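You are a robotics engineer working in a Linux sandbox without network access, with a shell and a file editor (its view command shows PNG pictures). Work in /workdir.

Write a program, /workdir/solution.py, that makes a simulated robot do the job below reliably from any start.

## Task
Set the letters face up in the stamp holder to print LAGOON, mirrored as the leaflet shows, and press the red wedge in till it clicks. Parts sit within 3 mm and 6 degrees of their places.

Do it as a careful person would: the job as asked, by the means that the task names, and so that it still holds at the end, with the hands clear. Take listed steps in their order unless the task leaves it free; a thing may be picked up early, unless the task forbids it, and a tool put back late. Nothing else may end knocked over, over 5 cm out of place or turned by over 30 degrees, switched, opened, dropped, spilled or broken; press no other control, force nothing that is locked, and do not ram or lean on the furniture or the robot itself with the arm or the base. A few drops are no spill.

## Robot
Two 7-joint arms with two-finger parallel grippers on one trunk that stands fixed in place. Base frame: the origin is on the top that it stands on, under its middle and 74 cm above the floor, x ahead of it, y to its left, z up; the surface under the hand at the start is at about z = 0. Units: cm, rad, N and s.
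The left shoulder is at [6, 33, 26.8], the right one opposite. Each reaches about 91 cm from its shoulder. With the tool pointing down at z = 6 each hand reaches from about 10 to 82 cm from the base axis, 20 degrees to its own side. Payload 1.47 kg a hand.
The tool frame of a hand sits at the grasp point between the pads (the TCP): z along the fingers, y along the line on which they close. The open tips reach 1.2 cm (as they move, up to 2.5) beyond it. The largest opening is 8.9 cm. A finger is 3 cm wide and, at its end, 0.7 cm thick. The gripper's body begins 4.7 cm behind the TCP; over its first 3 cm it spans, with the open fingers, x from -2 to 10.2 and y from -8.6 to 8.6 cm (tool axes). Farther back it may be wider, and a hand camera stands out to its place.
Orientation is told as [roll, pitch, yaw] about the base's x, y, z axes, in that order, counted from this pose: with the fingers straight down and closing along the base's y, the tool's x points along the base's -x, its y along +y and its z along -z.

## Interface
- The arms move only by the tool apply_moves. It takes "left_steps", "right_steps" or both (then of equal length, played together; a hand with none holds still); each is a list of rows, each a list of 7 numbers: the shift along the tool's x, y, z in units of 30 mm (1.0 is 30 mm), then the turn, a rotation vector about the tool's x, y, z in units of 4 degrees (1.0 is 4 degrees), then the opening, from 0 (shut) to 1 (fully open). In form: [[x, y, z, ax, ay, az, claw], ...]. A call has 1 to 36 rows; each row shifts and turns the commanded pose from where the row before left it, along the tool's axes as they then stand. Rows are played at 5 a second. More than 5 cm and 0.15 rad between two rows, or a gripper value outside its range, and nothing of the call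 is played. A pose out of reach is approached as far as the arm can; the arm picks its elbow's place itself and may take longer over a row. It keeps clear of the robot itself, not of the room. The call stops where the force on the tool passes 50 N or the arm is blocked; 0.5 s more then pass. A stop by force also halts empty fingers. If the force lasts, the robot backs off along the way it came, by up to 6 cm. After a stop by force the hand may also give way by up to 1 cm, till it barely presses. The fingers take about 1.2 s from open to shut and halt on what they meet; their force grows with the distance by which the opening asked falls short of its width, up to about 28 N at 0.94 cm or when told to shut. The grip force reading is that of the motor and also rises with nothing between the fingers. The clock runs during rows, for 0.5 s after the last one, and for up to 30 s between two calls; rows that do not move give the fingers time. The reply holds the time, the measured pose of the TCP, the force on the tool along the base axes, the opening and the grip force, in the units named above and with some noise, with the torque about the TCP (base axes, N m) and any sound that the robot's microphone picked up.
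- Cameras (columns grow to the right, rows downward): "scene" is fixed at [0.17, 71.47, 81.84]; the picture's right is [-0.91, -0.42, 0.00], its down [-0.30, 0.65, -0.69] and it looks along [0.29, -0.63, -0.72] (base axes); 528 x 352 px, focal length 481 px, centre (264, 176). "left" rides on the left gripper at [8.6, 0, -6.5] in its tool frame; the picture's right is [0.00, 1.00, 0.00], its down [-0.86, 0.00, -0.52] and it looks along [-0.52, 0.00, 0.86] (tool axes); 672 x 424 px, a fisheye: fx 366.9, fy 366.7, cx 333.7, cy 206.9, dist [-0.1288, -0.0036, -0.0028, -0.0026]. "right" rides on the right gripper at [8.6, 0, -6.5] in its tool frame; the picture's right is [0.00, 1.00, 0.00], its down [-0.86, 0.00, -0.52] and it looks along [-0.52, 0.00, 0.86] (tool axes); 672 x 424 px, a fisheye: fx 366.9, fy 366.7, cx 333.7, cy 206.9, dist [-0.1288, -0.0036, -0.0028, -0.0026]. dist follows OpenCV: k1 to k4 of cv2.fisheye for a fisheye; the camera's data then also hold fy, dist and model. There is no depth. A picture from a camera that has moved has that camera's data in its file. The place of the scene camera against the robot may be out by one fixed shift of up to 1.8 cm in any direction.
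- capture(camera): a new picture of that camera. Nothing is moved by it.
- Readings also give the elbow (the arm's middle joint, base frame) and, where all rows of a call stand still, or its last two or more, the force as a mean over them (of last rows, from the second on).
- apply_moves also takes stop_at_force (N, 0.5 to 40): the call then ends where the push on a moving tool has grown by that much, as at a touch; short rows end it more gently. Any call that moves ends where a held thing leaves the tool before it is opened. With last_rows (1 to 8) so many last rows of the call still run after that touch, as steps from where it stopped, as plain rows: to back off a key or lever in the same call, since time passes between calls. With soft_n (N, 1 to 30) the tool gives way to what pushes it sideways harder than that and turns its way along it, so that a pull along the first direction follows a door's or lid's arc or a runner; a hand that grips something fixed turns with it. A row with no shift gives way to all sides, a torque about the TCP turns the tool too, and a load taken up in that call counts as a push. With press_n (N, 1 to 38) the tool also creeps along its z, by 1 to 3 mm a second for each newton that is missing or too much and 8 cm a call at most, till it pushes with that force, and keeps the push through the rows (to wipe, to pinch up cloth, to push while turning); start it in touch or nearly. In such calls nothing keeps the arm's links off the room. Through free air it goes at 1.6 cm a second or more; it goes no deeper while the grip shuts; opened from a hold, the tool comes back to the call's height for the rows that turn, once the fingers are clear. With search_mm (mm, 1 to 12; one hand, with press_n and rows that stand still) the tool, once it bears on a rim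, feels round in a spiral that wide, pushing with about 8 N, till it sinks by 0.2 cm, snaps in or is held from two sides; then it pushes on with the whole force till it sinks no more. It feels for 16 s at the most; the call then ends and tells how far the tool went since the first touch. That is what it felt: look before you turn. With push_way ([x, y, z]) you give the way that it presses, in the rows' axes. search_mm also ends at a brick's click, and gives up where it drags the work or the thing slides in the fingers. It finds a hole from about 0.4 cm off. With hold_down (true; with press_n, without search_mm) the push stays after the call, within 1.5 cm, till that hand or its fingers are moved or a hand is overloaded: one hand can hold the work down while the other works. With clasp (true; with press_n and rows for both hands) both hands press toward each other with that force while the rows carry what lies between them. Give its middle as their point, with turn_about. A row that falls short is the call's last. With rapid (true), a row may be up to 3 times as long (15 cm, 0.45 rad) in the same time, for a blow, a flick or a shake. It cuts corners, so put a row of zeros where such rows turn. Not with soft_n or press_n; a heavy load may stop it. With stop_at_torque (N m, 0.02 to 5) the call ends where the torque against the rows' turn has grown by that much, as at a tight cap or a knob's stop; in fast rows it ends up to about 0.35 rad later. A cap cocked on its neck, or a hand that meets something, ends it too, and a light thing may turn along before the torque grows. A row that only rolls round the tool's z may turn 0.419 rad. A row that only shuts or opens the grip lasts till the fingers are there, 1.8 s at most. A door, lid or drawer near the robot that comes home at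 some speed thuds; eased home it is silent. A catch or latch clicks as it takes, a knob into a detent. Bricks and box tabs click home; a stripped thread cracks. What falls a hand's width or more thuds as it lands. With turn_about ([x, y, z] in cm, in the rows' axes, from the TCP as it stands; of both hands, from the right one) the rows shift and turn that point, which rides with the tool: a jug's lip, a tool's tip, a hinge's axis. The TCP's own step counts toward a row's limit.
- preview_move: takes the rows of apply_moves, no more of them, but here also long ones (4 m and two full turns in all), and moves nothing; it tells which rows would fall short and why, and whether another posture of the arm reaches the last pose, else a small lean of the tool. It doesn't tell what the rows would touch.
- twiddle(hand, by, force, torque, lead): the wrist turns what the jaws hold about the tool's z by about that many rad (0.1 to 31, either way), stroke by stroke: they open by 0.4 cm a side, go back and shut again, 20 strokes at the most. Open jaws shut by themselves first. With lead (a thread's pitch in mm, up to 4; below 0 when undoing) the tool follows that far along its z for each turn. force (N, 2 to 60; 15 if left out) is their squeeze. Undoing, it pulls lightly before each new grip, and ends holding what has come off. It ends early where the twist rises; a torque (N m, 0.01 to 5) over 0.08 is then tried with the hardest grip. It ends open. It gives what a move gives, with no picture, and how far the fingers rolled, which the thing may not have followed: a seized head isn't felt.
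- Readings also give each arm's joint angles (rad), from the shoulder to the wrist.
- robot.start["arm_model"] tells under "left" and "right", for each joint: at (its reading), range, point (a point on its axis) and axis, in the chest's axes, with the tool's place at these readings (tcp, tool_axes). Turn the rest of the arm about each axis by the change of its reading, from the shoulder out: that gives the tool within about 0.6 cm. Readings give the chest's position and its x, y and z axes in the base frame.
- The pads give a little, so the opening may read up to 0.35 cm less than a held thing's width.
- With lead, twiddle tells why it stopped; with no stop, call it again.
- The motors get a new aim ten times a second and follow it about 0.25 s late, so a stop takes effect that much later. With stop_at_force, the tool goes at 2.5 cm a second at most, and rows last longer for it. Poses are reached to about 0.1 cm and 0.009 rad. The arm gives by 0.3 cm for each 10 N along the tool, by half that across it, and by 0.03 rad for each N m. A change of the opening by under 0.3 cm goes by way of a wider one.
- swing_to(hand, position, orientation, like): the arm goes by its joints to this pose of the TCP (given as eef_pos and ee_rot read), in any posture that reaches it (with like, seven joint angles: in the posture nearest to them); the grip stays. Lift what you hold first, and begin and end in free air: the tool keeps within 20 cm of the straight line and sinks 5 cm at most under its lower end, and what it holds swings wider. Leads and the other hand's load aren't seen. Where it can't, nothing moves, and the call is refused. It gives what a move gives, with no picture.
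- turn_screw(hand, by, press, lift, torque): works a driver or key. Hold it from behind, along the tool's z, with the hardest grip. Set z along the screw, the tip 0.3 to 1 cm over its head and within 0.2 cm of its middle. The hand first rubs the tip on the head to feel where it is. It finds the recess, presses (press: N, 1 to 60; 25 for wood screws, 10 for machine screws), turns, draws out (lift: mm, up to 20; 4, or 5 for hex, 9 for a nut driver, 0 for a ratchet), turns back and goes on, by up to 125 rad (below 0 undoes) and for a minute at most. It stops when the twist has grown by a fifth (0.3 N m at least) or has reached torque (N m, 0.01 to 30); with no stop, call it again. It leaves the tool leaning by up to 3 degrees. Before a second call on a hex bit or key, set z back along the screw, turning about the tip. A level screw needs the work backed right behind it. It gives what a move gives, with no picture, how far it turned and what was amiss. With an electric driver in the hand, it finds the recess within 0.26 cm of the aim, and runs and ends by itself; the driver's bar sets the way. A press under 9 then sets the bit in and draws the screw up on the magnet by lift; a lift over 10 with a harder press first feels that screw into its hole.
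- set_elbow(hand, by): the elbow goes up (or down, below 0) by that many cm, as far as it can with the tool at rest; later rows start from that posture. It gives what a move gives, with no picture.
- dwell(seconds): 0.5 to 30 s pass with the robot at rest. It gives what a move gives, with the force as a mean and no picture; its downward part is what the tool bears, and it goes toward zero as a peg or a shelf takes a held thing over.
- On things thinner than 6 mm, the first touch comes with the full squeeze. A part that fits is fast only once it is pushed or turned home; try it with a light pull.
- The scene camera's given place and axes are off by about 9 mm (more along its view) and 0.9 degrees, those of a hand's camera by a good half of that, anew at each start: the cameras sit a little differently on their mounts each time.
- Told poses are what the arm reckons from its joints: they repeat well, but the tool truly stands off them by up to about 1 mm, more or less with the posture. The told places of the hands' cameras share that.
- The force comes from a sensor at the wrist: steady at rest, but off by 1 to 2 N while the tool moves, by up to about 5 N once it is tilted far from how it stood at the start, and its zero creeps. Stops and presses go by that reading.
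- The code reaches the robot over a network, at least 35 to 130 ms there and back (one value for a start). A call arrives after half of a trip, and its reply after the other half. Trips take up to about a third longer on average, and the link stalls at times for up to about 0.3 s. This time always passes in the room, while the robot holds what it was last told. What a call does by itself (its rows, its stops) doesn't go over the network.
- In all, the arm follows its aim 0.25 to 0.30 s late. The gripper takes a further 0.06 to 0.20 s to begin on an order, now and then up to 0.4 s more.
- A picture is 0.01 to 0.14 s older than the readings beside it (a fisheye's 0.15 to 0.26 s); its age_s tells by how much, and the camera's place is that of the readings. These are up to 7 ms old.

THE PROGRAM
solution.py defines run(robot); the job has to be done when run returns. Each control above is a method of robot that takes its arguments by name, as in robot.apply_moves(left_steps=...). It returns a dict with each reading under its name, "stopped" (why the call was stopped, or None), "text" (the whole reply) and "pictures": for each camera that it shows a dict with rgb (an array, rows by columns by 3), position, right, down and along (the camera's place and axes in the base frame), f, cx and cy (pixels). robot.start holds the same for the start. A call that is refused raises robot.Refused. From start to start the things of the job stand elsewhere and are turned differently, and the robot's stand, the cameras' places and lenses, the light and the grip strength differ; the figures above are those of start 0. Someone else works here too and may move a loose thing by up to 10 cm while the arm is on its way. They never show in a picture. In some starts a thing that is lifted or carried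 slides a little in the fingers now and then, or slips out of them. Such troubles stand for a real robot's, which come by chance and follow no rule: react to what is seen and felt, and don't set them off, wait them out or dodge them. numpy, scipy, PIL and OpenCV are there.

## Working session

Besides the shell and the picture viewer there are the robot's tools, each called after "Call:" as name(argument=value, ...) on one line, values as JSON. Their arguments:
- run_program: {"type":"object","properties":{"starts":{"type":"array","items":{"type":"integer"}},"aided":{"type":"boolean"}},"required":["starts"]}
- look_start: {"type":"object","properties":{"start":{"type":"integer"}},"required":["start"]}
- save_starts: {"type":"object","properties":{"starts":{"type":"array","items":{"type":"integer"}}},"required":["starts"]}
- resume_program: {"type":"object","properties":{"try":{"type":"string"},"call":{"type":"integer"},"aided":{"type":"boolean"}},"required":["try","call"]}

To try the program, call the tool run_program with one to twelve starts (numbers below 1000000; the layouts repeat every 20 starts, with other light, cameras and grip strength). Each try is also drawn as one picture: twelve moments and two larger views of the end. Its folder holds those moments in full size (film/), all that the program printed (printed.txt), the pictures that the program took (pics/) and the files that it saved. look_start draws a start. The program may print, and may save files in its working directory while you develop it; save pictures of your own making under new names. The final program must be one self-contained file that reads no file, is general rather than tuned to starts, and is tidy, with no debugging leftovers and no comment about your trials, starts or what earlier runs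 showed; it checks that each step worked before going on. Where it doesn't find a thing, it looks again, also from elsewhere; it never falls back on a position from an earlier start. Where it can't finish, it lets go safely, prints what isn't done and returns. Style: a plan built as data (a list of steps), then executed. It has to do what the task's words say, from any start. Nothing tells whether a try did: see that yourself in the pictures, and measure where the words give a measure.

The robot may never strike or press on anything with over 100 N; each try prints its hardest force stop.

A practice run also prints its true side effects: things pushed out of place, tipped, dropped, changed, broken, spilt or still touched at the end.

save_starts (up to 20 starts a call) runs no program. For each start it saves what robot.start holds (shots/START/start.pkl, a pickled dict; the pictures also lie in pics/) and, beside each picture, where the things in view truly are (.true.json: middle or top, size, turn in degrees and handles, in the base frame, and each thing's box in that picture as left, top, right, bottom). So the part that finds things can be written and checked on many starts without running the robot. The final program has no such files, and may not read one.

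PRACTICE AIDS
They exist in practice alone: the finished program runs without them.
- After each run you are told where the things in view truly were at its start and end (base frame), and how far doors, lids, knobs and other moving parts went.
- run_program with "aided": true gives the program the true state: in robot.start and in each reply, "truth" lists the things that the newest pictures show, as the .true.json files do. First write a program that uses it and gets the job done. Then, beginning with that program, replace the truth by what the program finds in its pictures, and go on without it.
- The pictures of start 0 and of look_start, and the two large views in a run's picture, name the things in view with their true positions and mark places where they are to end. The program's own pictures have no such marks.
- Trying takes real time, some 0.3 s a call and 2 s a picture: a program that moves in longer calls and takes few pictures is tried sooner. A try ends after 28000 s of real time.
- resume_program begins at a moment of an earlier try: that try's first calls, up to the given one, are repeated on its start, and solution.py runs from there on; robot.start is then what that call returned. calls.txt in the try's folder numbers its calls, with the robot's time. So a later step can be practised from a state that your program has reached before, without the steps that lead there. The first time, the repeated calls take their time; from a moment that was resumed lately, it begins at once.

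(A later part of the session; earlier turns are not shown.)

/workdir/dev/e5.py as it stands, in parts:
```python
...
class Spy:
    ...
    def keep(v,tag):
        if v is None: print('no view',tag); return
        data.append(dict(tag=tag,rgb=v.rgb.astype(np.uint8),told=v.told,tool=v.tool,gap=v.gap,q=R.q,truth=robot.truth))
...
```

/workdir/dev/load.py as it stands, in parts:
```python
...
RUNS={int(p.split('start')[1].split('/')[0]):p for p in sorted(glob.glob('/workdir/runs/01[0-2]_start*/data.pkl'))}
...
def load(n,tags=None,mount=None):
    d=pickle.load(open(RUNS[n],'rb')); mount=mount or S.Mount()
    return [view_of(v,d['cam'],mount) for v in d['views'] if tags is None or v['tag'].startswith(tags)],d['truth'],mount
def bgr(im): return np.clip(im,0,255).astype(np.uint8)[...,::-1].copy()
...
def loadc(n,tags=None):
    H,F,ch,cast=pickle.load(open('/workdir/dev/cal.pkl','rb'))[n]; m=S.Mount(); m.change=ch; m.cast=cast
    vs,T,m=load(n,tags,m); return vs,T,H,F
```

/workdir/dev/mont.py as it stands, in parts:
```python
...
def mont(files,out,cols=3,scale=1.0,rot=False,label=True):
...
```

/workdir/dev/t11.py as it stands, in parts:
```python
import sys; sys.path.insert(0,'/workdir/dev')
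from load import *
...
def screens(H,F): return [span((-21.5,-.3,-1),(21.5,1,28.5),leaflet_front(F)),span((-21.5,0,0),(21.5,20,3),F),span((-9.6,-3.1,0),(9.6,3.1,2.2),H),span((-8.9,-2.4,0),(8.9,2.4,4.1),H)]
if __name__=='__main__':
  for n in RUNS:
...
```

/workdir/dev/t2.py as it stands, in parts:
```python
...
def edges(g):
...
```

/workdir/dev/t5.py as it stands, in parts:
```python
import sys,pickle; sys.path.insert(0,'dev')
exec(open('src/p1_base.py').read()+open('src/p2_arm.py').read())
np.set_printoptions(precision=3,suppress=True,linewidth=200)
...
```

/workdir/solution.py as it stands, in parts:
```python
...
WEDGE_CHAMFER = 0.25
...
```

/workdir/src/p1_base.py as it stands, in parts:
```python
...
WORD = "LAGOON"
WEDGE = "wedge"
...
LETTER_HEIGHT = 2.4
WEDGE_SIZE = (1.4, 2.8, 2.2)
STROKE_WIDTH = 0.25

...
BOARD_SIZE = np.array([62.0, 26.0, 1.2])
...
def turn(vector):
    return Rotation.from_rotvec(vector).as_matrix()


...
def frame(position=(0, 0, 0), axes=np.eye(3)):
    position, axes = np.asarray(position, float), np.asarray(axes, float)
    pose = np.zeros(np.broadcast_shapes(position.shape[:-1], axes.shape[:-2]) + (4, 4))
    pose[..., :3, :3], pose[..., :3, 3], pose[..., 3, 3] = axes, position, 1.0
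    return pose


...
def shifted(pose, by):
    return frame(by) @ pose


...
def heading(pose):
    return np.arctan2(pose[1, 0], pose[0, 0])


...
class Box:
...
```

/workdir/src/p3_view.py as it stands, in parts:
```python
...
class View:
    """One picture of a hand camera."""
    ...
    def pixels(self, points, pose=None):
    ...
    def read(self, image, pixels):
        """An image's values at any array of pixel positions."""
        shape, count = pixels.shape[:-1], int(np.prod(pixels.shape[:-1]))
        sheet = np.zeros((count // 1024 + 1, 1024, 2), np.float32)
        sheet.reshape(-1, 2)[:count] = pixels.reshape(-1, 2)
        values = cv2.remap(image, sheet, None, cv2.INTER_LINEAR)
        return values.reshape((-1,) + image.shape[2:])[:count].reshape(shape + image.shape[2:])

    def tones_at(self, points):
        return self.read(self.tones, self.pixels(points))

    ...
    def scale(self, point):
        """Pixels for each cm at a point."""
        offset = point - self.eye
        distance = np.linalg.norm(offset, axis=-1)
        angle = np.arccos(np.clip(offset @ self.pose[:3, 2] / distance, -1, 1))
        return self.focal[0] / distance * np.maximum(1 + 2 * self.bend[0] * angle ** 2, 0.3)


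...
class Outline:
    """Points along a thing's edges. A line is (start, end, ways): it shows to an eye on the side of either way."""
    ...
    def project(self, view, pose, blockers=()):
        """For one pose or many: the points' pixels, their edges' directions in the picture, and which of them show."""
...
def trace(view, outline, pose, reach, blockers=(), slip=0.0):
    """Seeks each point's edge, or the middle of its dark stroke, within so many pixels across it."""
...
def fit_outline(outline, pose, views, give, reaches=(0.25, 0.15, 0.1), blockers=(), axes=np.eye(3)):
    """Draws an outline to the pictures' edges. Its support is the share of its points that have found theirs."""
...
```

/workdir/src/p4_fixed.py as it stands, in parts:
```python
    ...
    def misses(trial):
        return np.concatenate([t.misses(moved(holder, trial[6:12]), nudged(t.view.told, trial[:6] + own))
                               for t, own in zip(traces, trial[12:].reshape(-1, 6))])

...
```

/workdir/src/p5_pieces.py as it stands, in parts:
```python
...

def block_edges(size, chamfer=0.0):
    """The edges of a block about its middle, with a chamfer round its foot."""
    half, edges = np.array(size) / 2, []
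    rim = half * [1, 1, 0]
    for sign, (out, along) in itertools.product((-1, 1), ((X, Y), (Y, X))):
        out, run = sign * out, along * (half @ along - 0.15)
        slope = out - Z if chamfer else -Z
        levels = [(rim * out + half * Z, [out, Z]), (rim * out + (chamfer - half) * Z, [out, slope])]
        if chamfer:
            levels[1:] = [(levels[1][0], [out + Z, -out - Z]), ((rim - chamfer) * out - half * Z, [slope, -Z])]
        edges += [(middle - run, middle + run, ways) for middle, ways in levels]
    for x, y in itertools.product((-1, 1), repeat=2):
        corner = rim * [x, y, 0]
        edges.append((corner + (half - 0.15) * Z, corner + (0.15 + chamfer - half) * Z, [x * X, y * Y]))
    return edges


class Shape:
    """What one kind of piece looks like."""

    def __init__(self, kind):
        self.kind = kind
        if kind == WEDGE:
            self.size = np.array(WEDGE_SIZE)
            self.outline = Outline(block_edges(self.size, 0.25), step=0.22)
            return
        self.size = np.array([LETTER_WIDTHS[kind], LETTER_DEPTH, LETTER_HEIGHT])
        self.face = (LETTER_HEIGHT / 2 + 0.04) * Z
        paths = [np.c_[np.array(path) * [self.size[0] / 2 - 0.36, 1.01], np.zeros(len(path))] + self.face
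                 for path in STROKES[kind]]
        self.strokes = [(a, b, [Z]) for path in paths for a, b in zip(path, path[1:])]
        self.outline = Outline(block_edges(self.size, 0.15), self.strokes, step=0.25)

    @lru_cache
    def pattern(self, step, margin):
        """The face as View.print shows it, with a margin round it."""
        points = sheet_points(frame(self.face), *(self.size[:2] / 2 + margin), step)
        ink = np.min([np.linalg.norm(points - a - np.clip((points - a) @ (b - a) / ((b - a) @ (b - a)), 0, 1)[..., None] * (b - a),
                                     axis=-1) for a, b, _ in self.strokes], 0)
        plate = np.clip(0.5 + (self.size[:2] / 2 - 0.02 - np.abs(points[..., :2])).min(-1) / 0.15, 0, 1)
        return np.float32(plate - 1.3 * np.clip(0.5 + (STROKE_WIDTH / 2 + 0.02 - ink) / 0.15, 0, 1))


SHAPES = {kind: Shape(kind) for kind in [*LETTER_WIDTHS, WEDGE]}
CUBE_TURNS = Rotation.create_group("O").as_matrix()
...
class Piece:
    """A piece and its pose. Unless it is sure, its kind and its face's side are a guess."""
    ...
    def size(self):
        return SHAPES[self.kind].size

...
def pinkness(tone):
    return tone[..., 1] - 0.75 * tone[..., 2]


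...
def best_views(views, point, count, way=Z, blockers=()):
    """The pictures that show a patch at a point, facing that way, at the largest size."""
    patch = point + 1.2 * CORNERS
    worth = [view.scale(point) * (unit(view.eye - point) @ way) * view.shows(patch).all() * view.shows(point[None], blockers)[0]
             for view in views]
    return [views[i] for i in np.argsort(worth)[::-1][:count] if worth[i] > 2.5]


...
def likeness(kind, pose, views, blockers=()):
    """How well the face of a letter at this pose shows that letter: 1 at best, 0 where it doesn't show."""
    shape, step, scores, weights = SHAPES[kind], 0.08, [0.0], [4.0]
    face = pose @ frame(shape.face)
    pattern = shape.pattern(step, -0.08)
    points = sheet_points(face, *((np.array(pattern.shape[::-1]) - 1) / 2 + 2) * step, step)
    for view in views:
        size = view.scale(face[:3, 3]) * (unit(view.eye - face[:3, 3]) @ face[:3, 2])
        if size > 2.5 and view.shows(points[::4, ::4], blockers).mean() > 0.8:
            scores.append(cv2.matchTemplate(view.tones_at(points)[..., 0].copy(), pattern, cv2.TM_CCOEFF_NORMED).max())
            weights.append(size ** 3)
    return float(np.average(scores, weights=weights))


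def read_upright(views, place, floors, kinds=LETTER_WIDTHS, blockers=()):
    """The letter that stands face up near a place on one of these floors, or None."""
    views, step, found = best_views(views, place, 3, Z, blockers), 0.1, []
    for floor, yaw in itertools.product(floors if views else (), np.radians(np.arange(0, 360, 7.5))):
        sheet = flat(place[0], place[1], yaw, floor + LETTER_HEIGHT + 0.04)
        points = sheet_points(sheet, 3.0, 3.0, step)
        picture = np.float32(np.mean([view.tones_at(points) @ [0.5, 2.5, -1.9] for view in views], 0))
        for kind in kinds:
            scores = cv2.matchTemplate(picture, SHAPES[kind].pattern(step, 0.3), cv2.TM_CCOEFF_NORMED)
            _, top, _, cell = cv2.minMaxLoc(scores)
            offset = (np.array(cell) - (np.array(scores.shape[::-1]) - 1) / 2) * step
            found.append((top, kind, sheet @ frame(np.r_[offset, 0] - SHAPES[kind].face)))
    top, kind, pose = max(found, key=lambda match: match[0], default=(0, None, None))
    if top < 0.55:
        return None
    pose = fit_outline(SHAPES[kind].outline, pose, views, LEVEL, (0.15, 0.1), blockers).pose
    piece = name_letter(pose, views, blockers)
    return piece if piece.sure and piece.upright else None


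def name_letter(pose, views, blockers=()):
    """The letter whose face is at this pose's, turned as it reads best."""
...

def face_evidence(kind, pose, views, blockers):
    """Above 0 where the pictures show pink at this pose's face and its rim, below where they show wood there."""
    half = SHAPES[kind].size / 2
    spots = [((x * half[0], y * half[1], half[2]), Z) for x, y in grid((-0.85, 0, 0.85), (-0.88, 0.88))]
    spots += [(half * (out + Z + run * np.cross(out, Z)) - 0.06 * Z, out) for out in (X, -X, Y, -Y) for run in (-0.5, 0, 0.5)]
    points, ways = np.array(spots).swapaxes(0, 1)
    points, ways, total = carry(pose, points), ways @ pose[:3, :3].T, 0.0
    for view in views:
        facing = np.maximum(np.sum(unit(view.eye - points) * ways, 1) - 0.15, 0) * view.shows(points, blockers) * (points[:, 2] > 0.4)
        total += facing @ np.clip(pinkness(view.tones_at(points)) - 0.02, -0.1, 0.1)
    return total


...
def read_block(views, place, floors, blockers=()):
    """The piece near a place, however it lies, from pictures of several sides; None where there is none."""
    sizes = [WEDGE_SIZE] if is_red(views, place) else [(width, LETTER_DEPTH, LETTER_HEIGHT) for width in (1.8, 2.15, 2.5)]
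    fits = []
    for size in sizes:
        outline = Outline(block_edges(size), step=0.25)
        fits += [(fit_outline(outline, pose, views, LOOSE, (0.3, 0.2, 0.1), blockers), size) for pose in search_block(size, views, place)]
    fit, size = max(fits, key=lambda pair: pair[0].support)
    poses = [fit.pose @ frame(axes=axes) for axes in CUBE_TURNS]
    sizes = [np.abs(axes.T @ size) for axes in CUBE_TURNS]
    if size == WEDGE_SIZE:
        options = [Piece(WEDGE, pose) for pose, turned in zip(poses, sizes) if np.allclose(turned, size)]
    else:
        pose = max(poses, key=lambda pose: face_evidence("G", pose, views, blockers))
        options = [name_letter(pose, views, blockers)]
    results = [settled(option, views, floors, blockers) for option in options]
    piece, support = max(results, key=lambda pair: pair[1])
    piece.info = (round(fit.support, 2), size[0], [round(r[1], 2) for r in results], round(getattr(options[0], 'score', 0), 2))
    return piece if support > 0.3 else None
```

View /workdir/m.png

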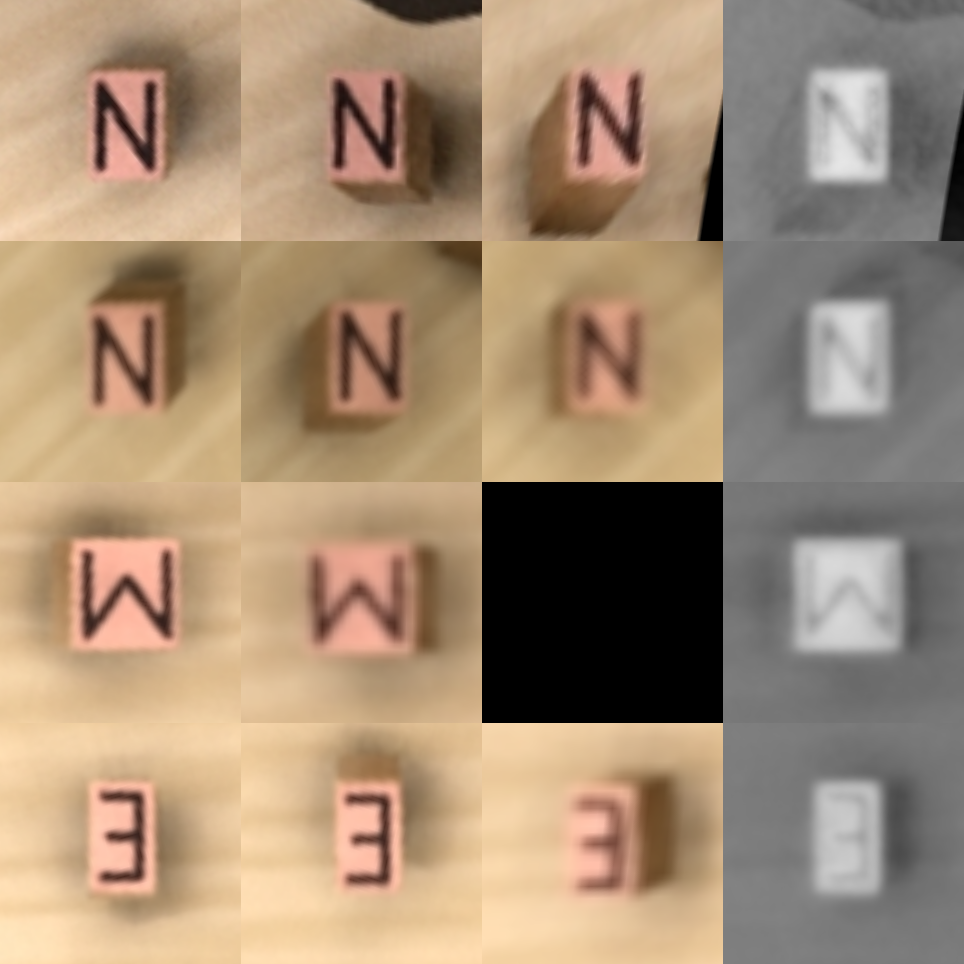

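```bash
cd /workdir && python3 - <<'E'
s=open('src/p5_pieces.py').read()
s=s.replace('''        """The face as View.print shows it, with a margin round it."""''','''        """The face with a margin round it, in two layers: lightness and pinkness."""''')
s=s.replace('''        return np.float32(plate - 1.3 * np.clip(0.5 + (STROKE_WIDTH / 2 + 0.02 - ink) / 0.15, 0, 1))
''','''        ink = np.clip(0.5 + (STROKE_WIDTH / 2 + 0.02 - ink) / 0.15, 0, 1)
        return np.float32(np.dstack([0.3 * plate - 1.2 * ink, 0.8 * plate - 0.2 * ink]))
''')
s=s.replace("pattern = shape.pattern(step, -0.08)","pattern = shape.pattern(step, -0.08)[..., 0].copy()")
s=s.replace("np.float32(np.mean([view.tones_at(points) @ [0.5, 2.5, -1.9] for view in views], 0))","np.float32(np.average([view.tones_at(points) @ [[1, 0], [0, 3], [0, -2.25]] for view in views], 0, weights))")
s=s.replace('''    views, step, found = best_views(views, place, 3, Z, blockers), 0.1, []
    for floor, yaw in itertools.product(floors if views else (), ''','''    views, step, found = best_views(views, place, 3, Z, blockers), 0.1, []
    weights = [view.scale(place) ** 2 for view in views]
    for floor, yaw in itertools.product(floors if views else (), ''')
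s=s.replace("if worth[i] > 2.5]","if worth[i] > max(2.5, 0.5 * max(worth))]")
open('src/p5_pieces.py','w').write(s)
E
python3 dev/t11.py | grep -v FALSE | tr '|' '\n' | grep -E "WRONG|-- [a-z]0|-1.2|1\.2 " 
cat > dev/t12.py <<'E'
import sys; sys.path.insert(0,'/workdir/dev')
from t11 import *
def overlay(v,pc,label=''):
    p=v.pixels(pc.centre); im=cv2.resize(cv2.getRectSubPix(bgr(v.rgb),(110,110),tuple(map(float,p))),None,fx=3,fy=3,interpolation=cv2.INTER_CUBIC)
    px,al,sh=SHAPES[pc.kind].outline.project(v,pc.pose)
    for q in px[sh]: cv2.circle(im,tuple(np.int32((q-p+55)*3)),1,(255,255,0),-1)
    cv2.putText(im,label,(4,16),0,.5,(0,255,255),1); return im
if __name__=='__main__':
  ims=[]; rng=np.random.default_rng(0)
  for n in RUNS:
    vs,T,H,F=loadc(n,('top','side')); groups={}; scr=screens(H,F)[:1]+[Box(shifted(H,.55*Z),BOARD_SIZE-.1)]
    for v in vs: groups.setdefault(v.tag.split(' ',1)[1],[]).append(v)
    for g,L in groups.items():
        name=g.split(' ',1)[1]
        if len(L)<3 and 'wedge' not in name: continue
        ts=[min((t for t in v.truth if t['name']==name),key=lambda t:(t['tilt']==0,np.linalg.norm(v.eye-t['centre']))) for v in L]
        t=ts[-1]; L=[v for v,u in zip(L,ts) if u['centre']==t['centre']]
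        p=np.array([*t['centre'][:2],1.9])+rng.uniform(-.6,.6,3)*[1,1,0]; t0=time.time()
        pc=read_block(L,p,(0,1.2),scr)
        if pc is None: print(n,name,'NONE'); continue
        print(n,name,'tilt',t['tilt'],'yaw',t['yaw'],'views',len(L),'->',pc.kind,pc.sure,'tilt %.0f yaw %.0f'%(np.degrees(np.arccos(np.clip(pc.pose[2,2],-1,1))),np.degrees(heading(pc.pose))),(pc.centre-t['centre']).round(2),pc.info,'t%.1f'%(time.time()-t0))
        if t['tilt']: ims+=[overlay(v,pc,'%d %s'%(n,pc.kind)) for v in (L[0],L[min(3,len(L)-1)])]
  mont(ims,'m.png',6,1)
E
python3 dev/t12.py
```

```text
 0.77 L 0.96 e0.28 -1.2 1 
 0.84 A 0.93 e0.38 -1.2 1 
 0.84 O 0.94 e0.68 -1.2 0 
 0.91 O 0.92 e0.12 -1.2 1 
 0.87 O 0.94 e0.20 -1.2 0 
 0.80 G 0.91 e0.37 -1.2 -1 
1 letter o block tilt 90 yaw 71.0 views 5 -> O True tilt 90 yaw -109 [0.27 0.15 0.  ] (0.67, 2.5, [0.59], 0.73) t1.5
1 red locking wedge tilt 0 yaw -146.0 views 2 -> wedge True tilt 0 yaw 33 [0.21 0.15 0.  ] (0.81, 1.4, [0.66, 0.66, 0.65, 0.65], 0) t0.2
11 letter o block tilt 90 yaw 124.0 views 5 -> O True tilt 90 yaw 41 [-0.16  0.04 -0.  ] (0.78, 2.5, [0.68], 0.77) t1.5
11 letter n block tilt 90 yaw 78.0 views 5 -> O False tilt 180 yaw -99 [-0.26 -0.07  0.2 ] (0.71, 1.8, [0.36], 0.0) t1.7
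11 red locking wedge tilt 0 yaw 49.0 views 2 -> wedge True tilt 0 yaw 50 [-0.12 -0.09  0.  ] (0.94, 1.4, [0.62, 0.62, 0.6, 0.6], 0) t0.2
13 red locking wedge tilt 90 yaw -157.0 views 5 -> wedge True tilt 90 yaw -70 [-0.13 -0.04  0.  ] (0.77, 1.4, [0.49, 0.49, 0.72, 0.72], 0) t0.7
14 letter a block tilt 90 yaw 17.0 views 5 -> O False tilt 180 yaw 84 [ 0.  -0.1  0.1] (0.75, 1.8, [0.47], 0.0) t1.7
14 red locking wedge tilt 0 yaw -59.0 views 2 -> wedge True tilt 0 yaw 121 [-0.01 -0.17  0.  ] (0.91, 1.4, [0.71, 0.71, 0.52, 0.52], 0) t0.3
17 red locking wedge tilt 90 yaw -1.0 views 5 -> wedge True tilt 90 yaw 135 [-0.24 -0.06  0.  ] (0.74, 1.4, [0.7, 0.7, 0.57, 0.57], 0) t0.6
18 letter g block tilt 33 yaw 35.0 views 5 -> G True tilt 33 yaw 35 [-0.14 -0.01 -0.09] (0.83, 2.15, [0.71], 0.95) t1.8
18 letter n block tilt 90 yaw 65.0 views 5 -> O False tilt 180 yaw -4 [-0.1  -0.01  0.2 ] (0.8, 1.8, [0.37], 0.0) t1.8
18 red locking wedge tilt 0 yaw -21.0 views 2 -> wedge True tilt 0 yaw -21 [-0.07  0.02  0.  ] (0.86, 1.4, [0.38, 0.38, 0.69, 0.69], 0) t0.3
19 letter o block tilt 90 yaw -102.0 views 5 -> O True tilt 90 yaw 78 [ 0.14 -0.05  0.  ] (0.74, 2.5, [0.63], 0.65) t1.9
19 red locking wedge tilt 0 yaw 89.0 views 2 -> wedge True tilt 0 yaw 88 [ 0.18 -0.11  0.  ] (0.89, 1.4, [0.75, 0.75, 0.43, 0.43], 0) t0.3
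3 letter o block tilt 71 yaw -90.0 views 5 -> O True tilt 70 yaw 91 [-0.22  0.13  0.12] (0.65, 2.5, [0.65], 0.64) t1.8
3 red locking wedge tilt 0 yaw -161.0 views 2 -> wedge True tilt 0 yaw -161 [-0.04  0.05  0.  ] (0.81, 1.4, [0.67, 0.66, 0.6, 0.6], 0) t0.3
5 letter l block tilt 90 yaw -96.0 views 5 -> O False tilt 180 yaw -159 [-0.08 -0.   -0.08] (0.78, 1.8, [0.53], 0.0) t1.7
5 red locking wedge tilt 0 yaw -2.0 views 2 -> wedge True tilt 0 yaw 178 [-0.12  0.01  0.  ] (0.87, 1.4, [0.75, 0.75, 0.37, 0.37], 0) t0.3
6 letter a block tilt 90 yaw -1.0 views 5 -> O False tilt 180 yaw 65 [0.23 0.16 0.1 ] (0.72, 1.8, [0.52], 0.0) t1.7
6 letter o block tilt 32 yaw 76.0 views 5 -> O True tilt 31 yaw -104 [ 0.14  0.03 -0.  ] (0.71, 2.5, [0.68], 0.93) t1.8
6 red locking wedge tilt 0 yaw 89.0 views 2 -> wedge True tilt 0 yaw 89 [0.22 0.02 0.  ] (0.9, 1.4, [0.74, 0.74, 0.56, 0.56], 0) t0.2
7 letter g block tilt 90 yaw -22.0 views 5 -> G True tilt 90 yaw -23 [-0.03 -0.33  0.  ] (0.68, 2.15, [0.69], 0.9) t1.8
7 red locking wedge tilt 90 yaw 175.0 views 5 -> wedge True tilt 90 yaw 76 [ 0.07 -0.18  0.  ] (0.75, 1.4, [0.69, 0.69, 0.56, 0.56], 0) t0.6
8 letter g block tilt 90 yaw 72.0 views 5 -> G True tilt 90 yaw 71 [-0.05 -0.04  0.  ] (0.74, 2.15, [0.68], 0.85) t1.7
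8 letter o block tilt 90 yaw -80.0 views 5 -> O False tilt 90 yaw -81 [-0.18 -0.11  0.  ] (0.69, 2.5, [0.64], 0.53) t1.8
8 red locking wedge tilt 0 yaw -22.0 views 2 -> wedge True tilt 0 yaw -22 [-0.15 -0.03  0.  ] (0.86, 1.4, [0.73, 0.72, 0.37, 0.37], 0) t0.3
```

View /workdir/m.png

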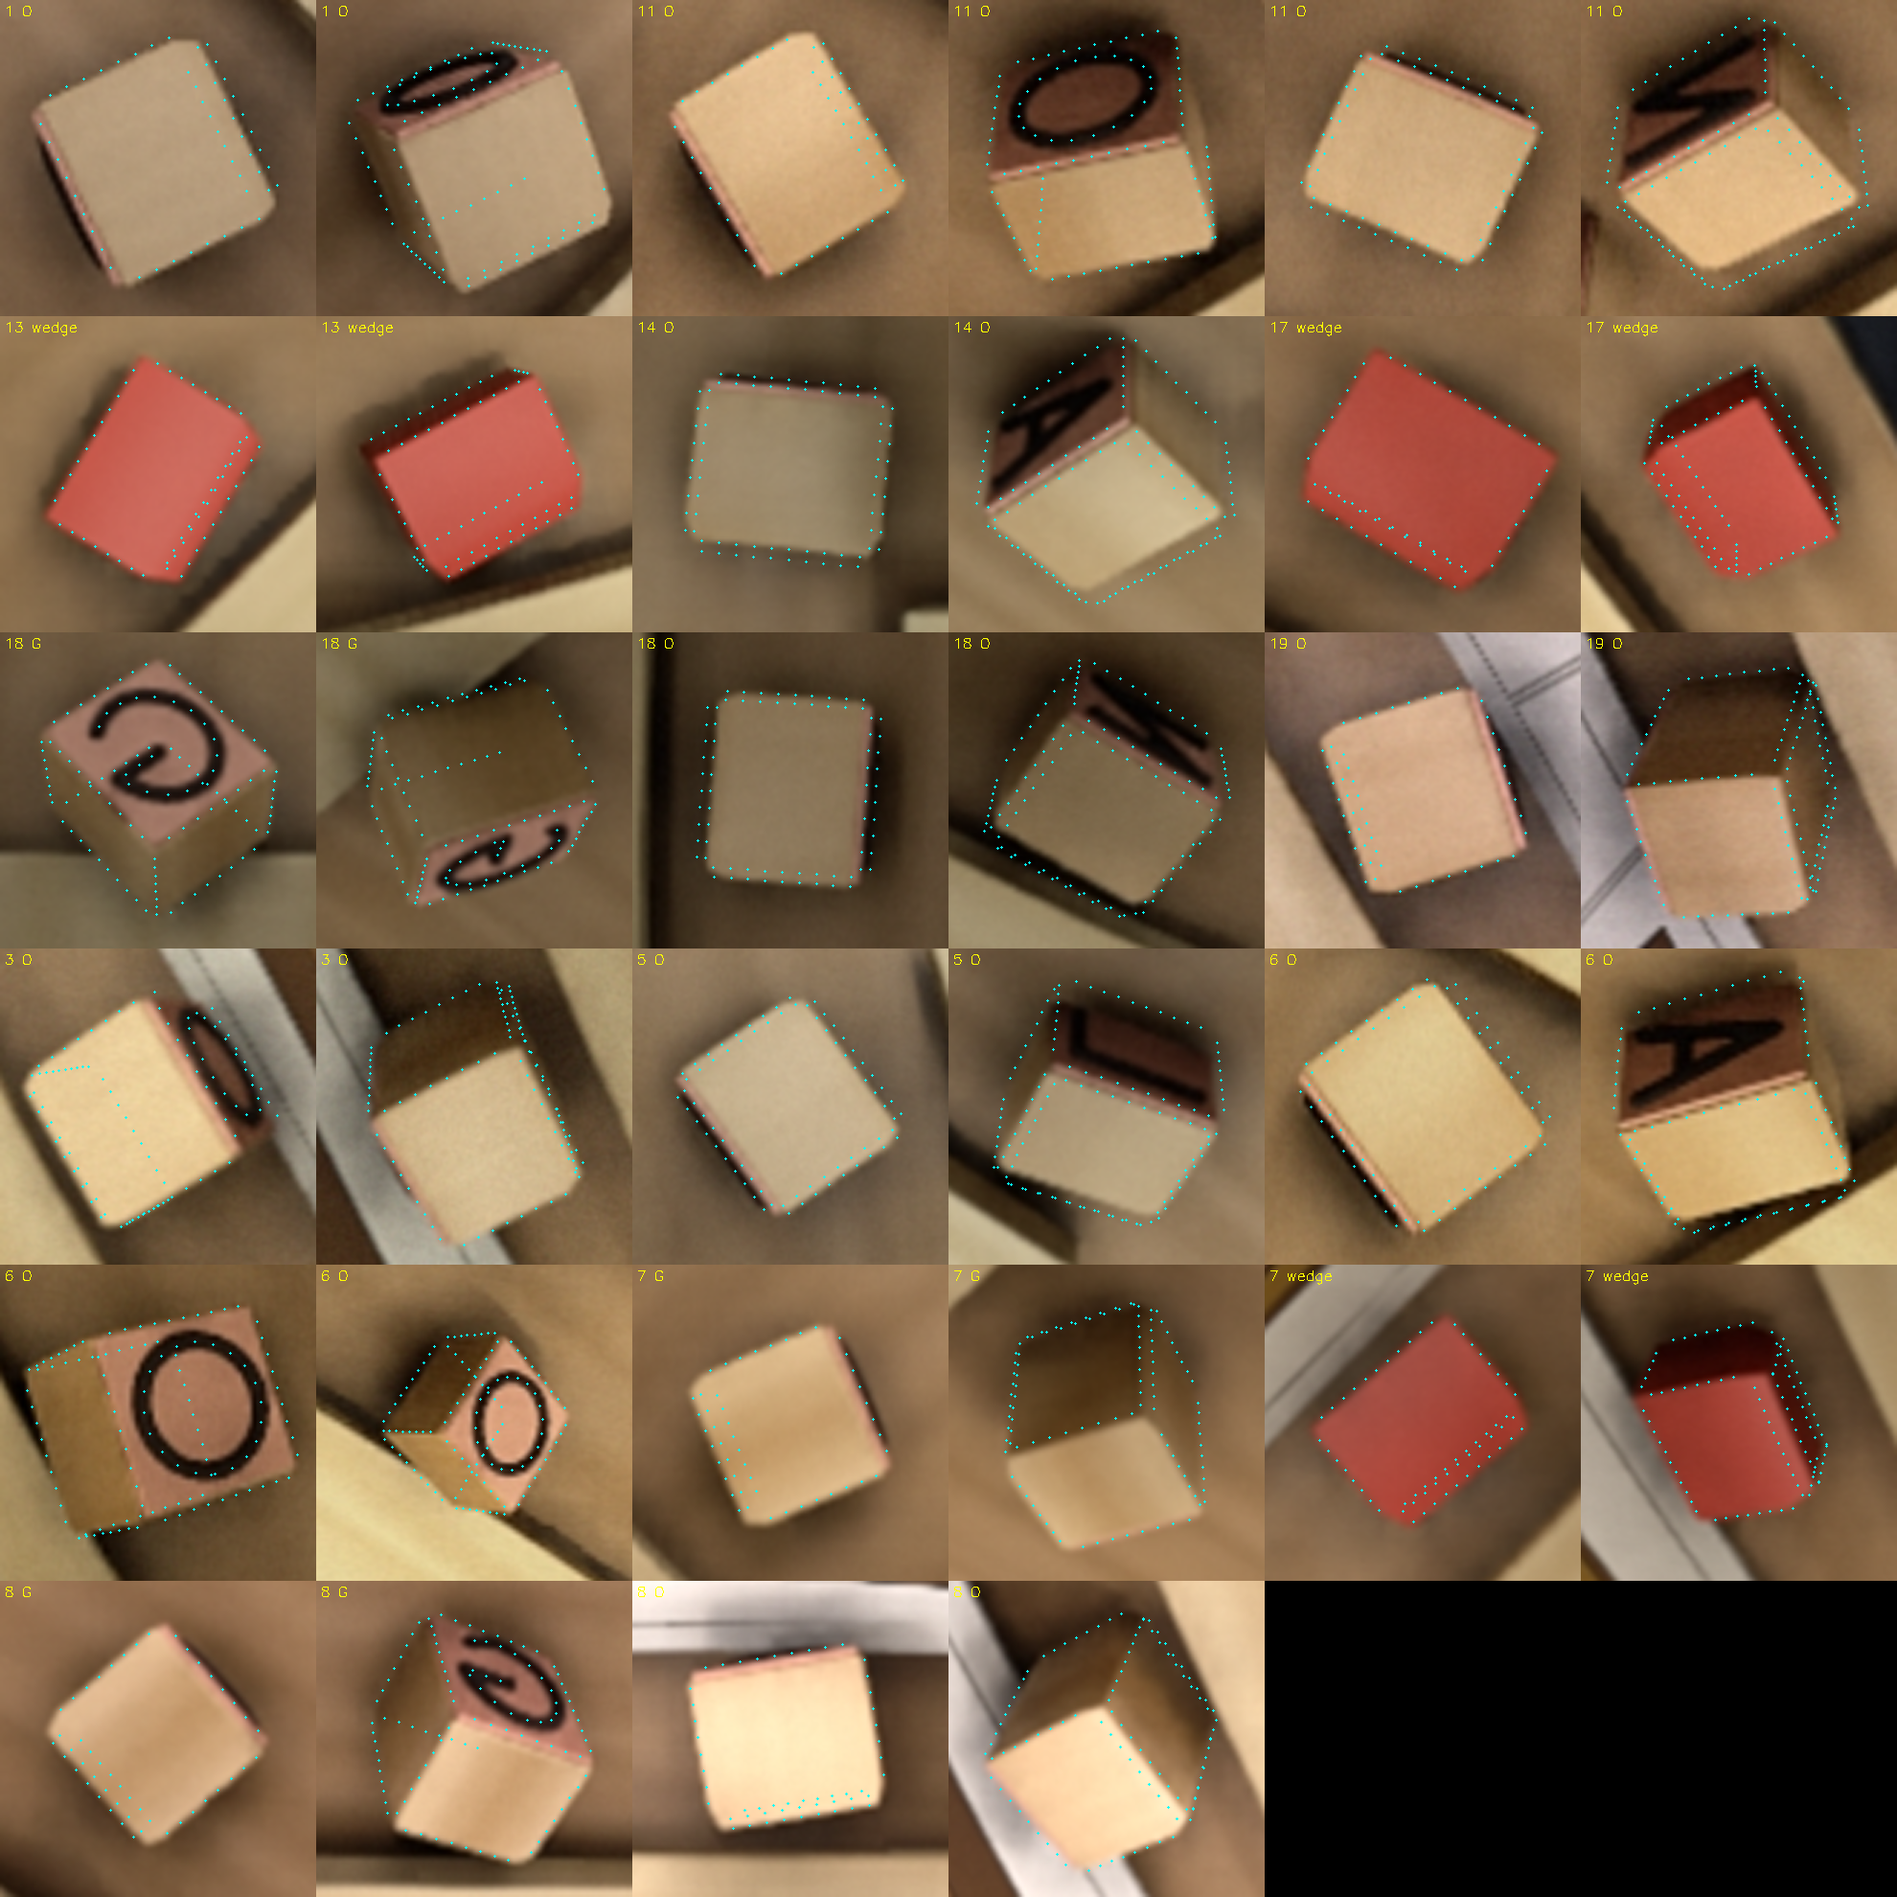

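```bash
cd /workdir && python3 - <<'E'
s=open('src/p5_pieces.py').read()
a=s.index('def block_edges'); b=s.index('class Shape')
s=s[:a]+'''def block_edges(size, chamfer=(0.0, 0.0)):
    """The edges of a block about its middle, with a chamfer (inward, upward) round its foot."""
    half, (inward, upward), edges = np.array(size) / 2, chamfer, []
    head, knee, foot = half, half * [1, 1, -1] + upward * Z, half * [1, 1, -1] - inward * (X + Y)
    for sign, (out, along) in itertools.product((-1, 1), ((X, Y), (Y, X))):
        slope = sign * out * upward - inward * Z if upward else -Z
        rings = [(head, [sign * out, Z]), (knee, [sign * out, slope])] + [(foot, [slope, -Z])] * bool(upward)
        for corner, ways in rings:
            middle, run = corner * (sign * out + Z), (corner - 0.12) * along
            edges.append((middle - run, middle + run, ways))
    for x, y in itertools.product((-1, 1), repeat=2):
        edges.append((head * [x, y, 1] - 0.12 * Z, knee * [x, y, 1], [x * X, y * Y]))
        if upward:
            edges.append((knee * [x, y, 1], foot * [x, y, 1], [x * upward * X - inward * Z, y * upward * Y - inward * Z]))
    return edges


'''+s[b:]
s=s.replace("block_edges(self.size, 0.25)","block_edges(self.size, WEDGE_CHAMFER)").replace("block_edges(self.size, 0.15)","block_edges(self.size, LETTER_CHAMFER)")
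s=s.replace('''def face_evidence(kind, pose, views, blockers):''','''def face_evidence(block, views, blockers):''').replace('''    """Above 0 where the pictures show pink at this pose's face and its rim, below where they show wood there."""
    half = SHAPES[kind].size / 2
''','''    """Above 0 where the pictures show pink at a block's +z side and that side's rim, below where they show wood."""
    half, pose = block.size / 2, block.pose
''')
a=s.index('    poses = [fit.pose @ frame(axes=axes)'); b=s.index('    results = [settled')
s=s[:a]+'''    blocks = [Box(fit.pose @ frame(axes=axes), np.abs(axes.T @ size)) for axes in CUBE_TURNS]
    if size == WEDGE_SIZE:
        options = [Piece(WEDGE, block.pose) for block in blocks if np.allclose(block.size, size)]
    else:
        block = max(blocks, key=lambda block: face_evidence(block, views, blockers))
        pose = block.pose @ frame((block.size[2] - LETTER_HEIGHT) / 2 * Z)
        options = [name_letter(pose, views, blockers)]
        if not options[0].sure:
            options = [Piece(kind, pose @ frame(axes=turn(angle * Z)), False) for kind in sorted(set(WORD)) for angle in (0, np.pi / 2)]
'''+s[b:]
open('src/p5_pieces.py','w').write(s)
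s=open('src/p1_base.py').read()
s=s.replace("WEDGE_SIZE = (1.4, 2.8, 2.2)\n","LETTER_CHAMFER = (0.15, 0.2)\nWEDGE_SIZE = (1.4, 2.8, 2.2)\nWEDGE_CHAMFER = (0.25, 0.35)\n")
open('src/p1_base.py','w').write(s)
s=open('dev/t12.py').read()
s=s.replace("ims=[]; rng","ims=[]; keep=[]; rng").replace("        if t['tilt']: ims","        keep.append((n,[v.tag for v in L],pc.kind,pc.pose,pc.sure))\n        if t['tilt']: ims").replace("  mont(ims","  pickle.dump(keep,open('dev/fits.pkl','wb')); mont(ims")
open('dev/t12.py','w').write(s)
E
python3 dev/t12.py
cat > dev/t13.py <<'E'
import sys; sys.path.insert(0,'/workdir/dev')
from t11 import *
K=pickle.load(open('dev/fits.pkl','rb')); D=[]
for n,tags,kind,pose,sure in K:
    vs,T,H,F=loadc(n,tuple(tags)); 
    if sure: D.append((kind,pose,vs))
def score(wedge,dx,dy,h,ci,cu,zs):
    tot=[]
    for kind,pose,vs in D:
        if (kind==WEDGE)!=wedge: continue
        sh=SHAPES[kind]; size=np.array([sh.size[0]+dx,sh.size[1]+dy,h])
        st=[] if wedge else [(a*[1,1,0]+(h/2+zs)*Z,b*[1,1,0]+(h/2+zs)*Z,w) for a,b,w in sh.strokes]
        o=Outline(block_edges(size,(ci,cu)),st,.22); f=fit_outline(o,pose,vs,LOOSE,(.12,.1))
        tr=[trace(v,o,f.pose,3,(),s) for v,s in zip(vs,f.slips)]
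        tot.append(sum(np.exp(-.5*(t.misses(f.pose,slip=s)/.7)**2).sum() for t,s in zip(tr,f.slips))/sum(t.expected for t in tr))
    return np.mean(tot)
for wedge,x in ((True,[0,0,2.2,.25,.35,0]),(False,[0,0,2.4,.15,.2,.04])):
    x=np.array(x,float)
    for rep in range(2):
      for i in range(5 if wedge else 6):
        ds=np.array([-.1,-.05,0,.05,.1]); sc=[score(wedge,*(x+d*np.eye(6)[i])) for d in ds]
        x[i]+=ds[np.argmax(sc)]; print(wedge,i,np.round(sc,3),x)
E
python3 dev/t13.py
```

```text
1 letter o block tilt 90 yaw 71.0 views 5 -> O True tilt 90 yaw -109 [0.27 0.15 0.  ] (0.65, 2.5, [0.61], 0.72) t1.6
1 red locking wedge tilt 0 yaw -146.0 views 2 -> wedge True tilt 0 yaw -147 [0.2  0.14 0.  ] (0.81, 1.4, [0.63, 0.63, 0.91, 0.91], 0) t0.2
11 letter o block tilt 90 yaw 124.0 views 5 -> O True tilt 90 yaw -138 [-0.17  0.03 -0.  ] (0.77, 2.5, [0.71], 0.78) t1.4
11 letter n block tilt 90 yaw 78.0 views 5 -> N True tilt 90 yaw -84 [-0.2  -0.01 -0.  ] (0.72, 1.8, [0.68], 0.76) t1.5
11 red locking wedge tilt 0 yaw 49.0 views 2 -> wedge True tilt 0 yaw 50 [-0.13 -0.09  0.  ] (0.91, 1.4, [0.9, 0.9, 0.64, 0.64], 0) t0.2
13 red locking wedge tilt 90 yaw -157.0 views 5 -> wedge True tilt 90 yaw 104 [-0.14 -0.04  0.  ] (0.76, 1.4, [0.57, 0.56, 0.77, 0.77], 0) t0.6
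14 letter a block tilt 90 yaw 17.0 views 5 -> A True tilt 90 yaw -91 [ 0.   -0.12 -0.05] (0.74, 1.8, [0.73], 0.81) t1.4
14 red locking wedge tilt 0 yaw -59.0 views 2 -> wedge True tilt 0 yaw -59 [-0.01 -0.17  0.  ] (0.9, 1.4, [0.91, 0.91, 0.61, 0.61], 0) t0.2
17 red locking wedge tilt 90 yaw -1.0 views 5 -> wedge True tilt 90 yaw 107 [-0.25 -0.06  0.  ] (0.7, 1.4, [0.59, 0.59, 0.8, 0.8], 0) t0.6
18 letter g block tilt 33 yaw 35.0 views 5 -> G True tilt 33 yaw 35 [-0.14 -0.02 -0.09] (0.83, 2.15, [0.81], 0.94) t1.6
18 letter n block tilt 90 yaw 65.0 views 5 -> N True tilt 90 yaw 153 [-0.1  -0.01  0.  ] (0.78, 1.8, [0.72], 0.75) t1.5
18 red locking wedge tilt 0 yaw -21.0 views 2 -> wedge True tilt 0 yaw -21 [-0.08  0.03  0.  ] (0.85, 1.4, [0.9, 0.9, 0.36, 0.36], 0) t0.2
19 letter o block tilt 90 yaw -102.0 views 5 -> O False tilt 90 yaw -102 [ 0.15 -0.06  0.  ] (0.71, 2.5, [0.54, 0.51, 0.6, 0.42, 0.41, 0.48, 0.42, 0.51, 0.66, 0.49], 0) t1.8
19 red locking wedge tilt 0 yaw 89.0 views 2 -> wedge True tilt 0 yaw 89 [ 0.17 -0.11  0.  ] (0.85, 1.4, [0.95, 0.95, 0.47, 0.47], 0) t0.2
3 letter o block tilt 71 yaw -90.0 views 5 -> O True tilt 71 yaw 91 [-0.23  0.13  0.13] (0.65, 2.5, [0.71], 0.64) t1.5
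3 red locking wedge tilt 0 yaw -161.0 views 2 -> wedge True tilt 0 yaw -161 [-0.05  0.05  0.  ] (0.82, 1.4, [0.8, 0.8, 0.6, 0.59], 0) t0.2
5 letter l block tilt 90 yaw -96.0 views 5 -> L True tilt 90 yaw -174 [-0.08 -0.01  0.  ] (0.77, 1.8, [0.68], 0.84) t1.5
5 red locking wedge tilt 0 yaw -2.0 views 2 -> wedge True tilt 0 yaw -2 [-0.14  0.01  0.  ] (0.88, 1.4, [0.95, 0.95, 0.35, 0.35], 0) t0.2
6 letter a block tilt 90 yaw -1.0 views 5 -> A True tilt 90 yaw 60 [ 0.22  0.15 -0.05] (0.74, 1.8, [0.68], 0.85) t1.5
6 letter o block tilt 32 yaw 76.0 views 5 -> O True tilt 31 yaw -103 [0.14 0.03 0.  ] (0.74, 2.5, [0.79], 0.93) t1.5
6 red locking wedge tilt 0 yaw 89.0 views 2 -> wedge True tilt 0 yaw -91 [0.2  0.01 0.  ] (0.87, 1.4, [0.91, 0.91, 0.4, 0.4], 0) t0.2
7 letter g block tilt 90 yaw -22.0 views 5 -> A False tilt 180 yaw 158 [-0.14 -0.27 -0.2 ] (0.68, 2.15, [0.35, 0.34, 0.32, 0.32, 0.31, 0.3, 0.3, 0.33, 0.32, 0.25], 0) t1.9
7 red locking wedge tilt 90 yaw 175.0 views 5 -> wedge True tilt 90 yaw 42 [ 0.07 -0.18  0.  ] (0.7, 1.4, [0.58, 0.58, 0.83, 0.83], 0) t0.6
8 letter g block tilt 90 yaw 72.0 views 5 -> A False tilt 180 yaw -111 [-0.07 -0.11 -0.2 ] (0.74, 2.15, [0.4, 0.34, 0.4, 0.34, 0.32, 0.31, 0.38, 0.35, 0.34, 0.3], 0) t1.9
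8 letter o block tilt 90 yaw -80.0 views 5 -> O False tilt 90 yaw -80 [-0.18 -0.1   0.  ] (0.69, 2.5, [0.37, 0.48, 0.55, 0.41, 0.37, 0.45, 0.36, 0.48, 0.66, 0.47], 0) t1.9
8 red locking wedge tilt 0 yaw -22.0 views 2 -> wedge True tilt 0 yaw 158 [-0.16 -0.03  0.  ] (0.86, 1.4, [0.89, 0.89, 0.46, 0.46], 0) t0.2
True 0 [0.585 0.699 0.801 0.768 0.639] [0.   0.   2.2  0.25 0.35 0.  ]
True 1 [0.687 0.75  0.801 0.781 0.693] [0.   0.   2.2  0.25 0.35 0.  ]
True 2 [0.726 0.768 0.801 0.793 0.758] [0.   0.   2.2  0.25 0.35 0.  ]
True 3 [0.759 0.8   0.801 0.787 0.775] [0.   0.   2.2  0.25 0.35 0.  ]
True 4 [0.8   0.804 0.801 0.788 0.773] [0.   0.   2.2  0.25 0.3  0.  ]
True 0 [0.593 0.711 0.804 0.761 0.627] [0.   0.   2.2  0.25 0.3  0.  ]
True 1 [0.686 0.754 0.804 0.777 0.692] [0.   0.   2.2  0.25 0.3  0.  ]
True 2 [0.749 0.782 0.804 0.784 0.746] [0.   0.   2.2  0.25 0.3  0.  ]
True 3 [0.773 0.808 0.804 0.79  0.779] [0.  0.  2.2 0.2 0.3 0. ]
True 4 [0.79  0.802 0.808 0.8   0.79 ] [0.  0.  2.2 0.2 0.3 0. ]
False 0 [0.591 0.597 0.569 0.524 0.488] [-0.05  0.    2.4   0.15  0.2   0.04]
False 1 [0.545 0.581 0.597 0.571 0.52 ] [-0.05  0.    2.4   0.15  0.2   0.04]
False 2 [0.621 0.631 0.597 0.556 0.547] [-0.05  0.    2.35  0.15  0.2   0.04]
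False 3 [0.593 0.632 0.631 0.617 0.597] [-0.05  0.    2.35  0.1   0.2   0.04]
False 4 [0.628 0.625 0.632 0.636 0.636] [-0.05  0.    2.35  0.1   0.3   0.04]
False 5 [0.592 0.619 0.636 0.623 0.592] [-0.05  0.    2.35  0.1   0.3   0.04]
False 0 [0.597 0.631 0.636 0.607 0.559] [-0.05  0.    2.35  0.1   0.3   0.04]
False 1 [0.567 0.614 0.636 0.606 0.542] [-0.05  0.    2.35  0.1   0.3   0.04]
False 2 [0.569 0.626 0.636 0.582 0.527] [-0.05  0.    2.35  0.1   0.3   0.04]
False 3 [0.557 0.592 0.636 0.632 0.608] [-0.05  0.    2.35  0.1   0.3   0.04]
False 4 [0.632 0.636 0.636 0.632 0.621] [-0.05  0.    2.35  0.1   0.3   0.04]
False 5 [0.592 0.619 0.636 0.623 0.592] [-0.05  0.    2.35  0.1   0.3   0.04]
```

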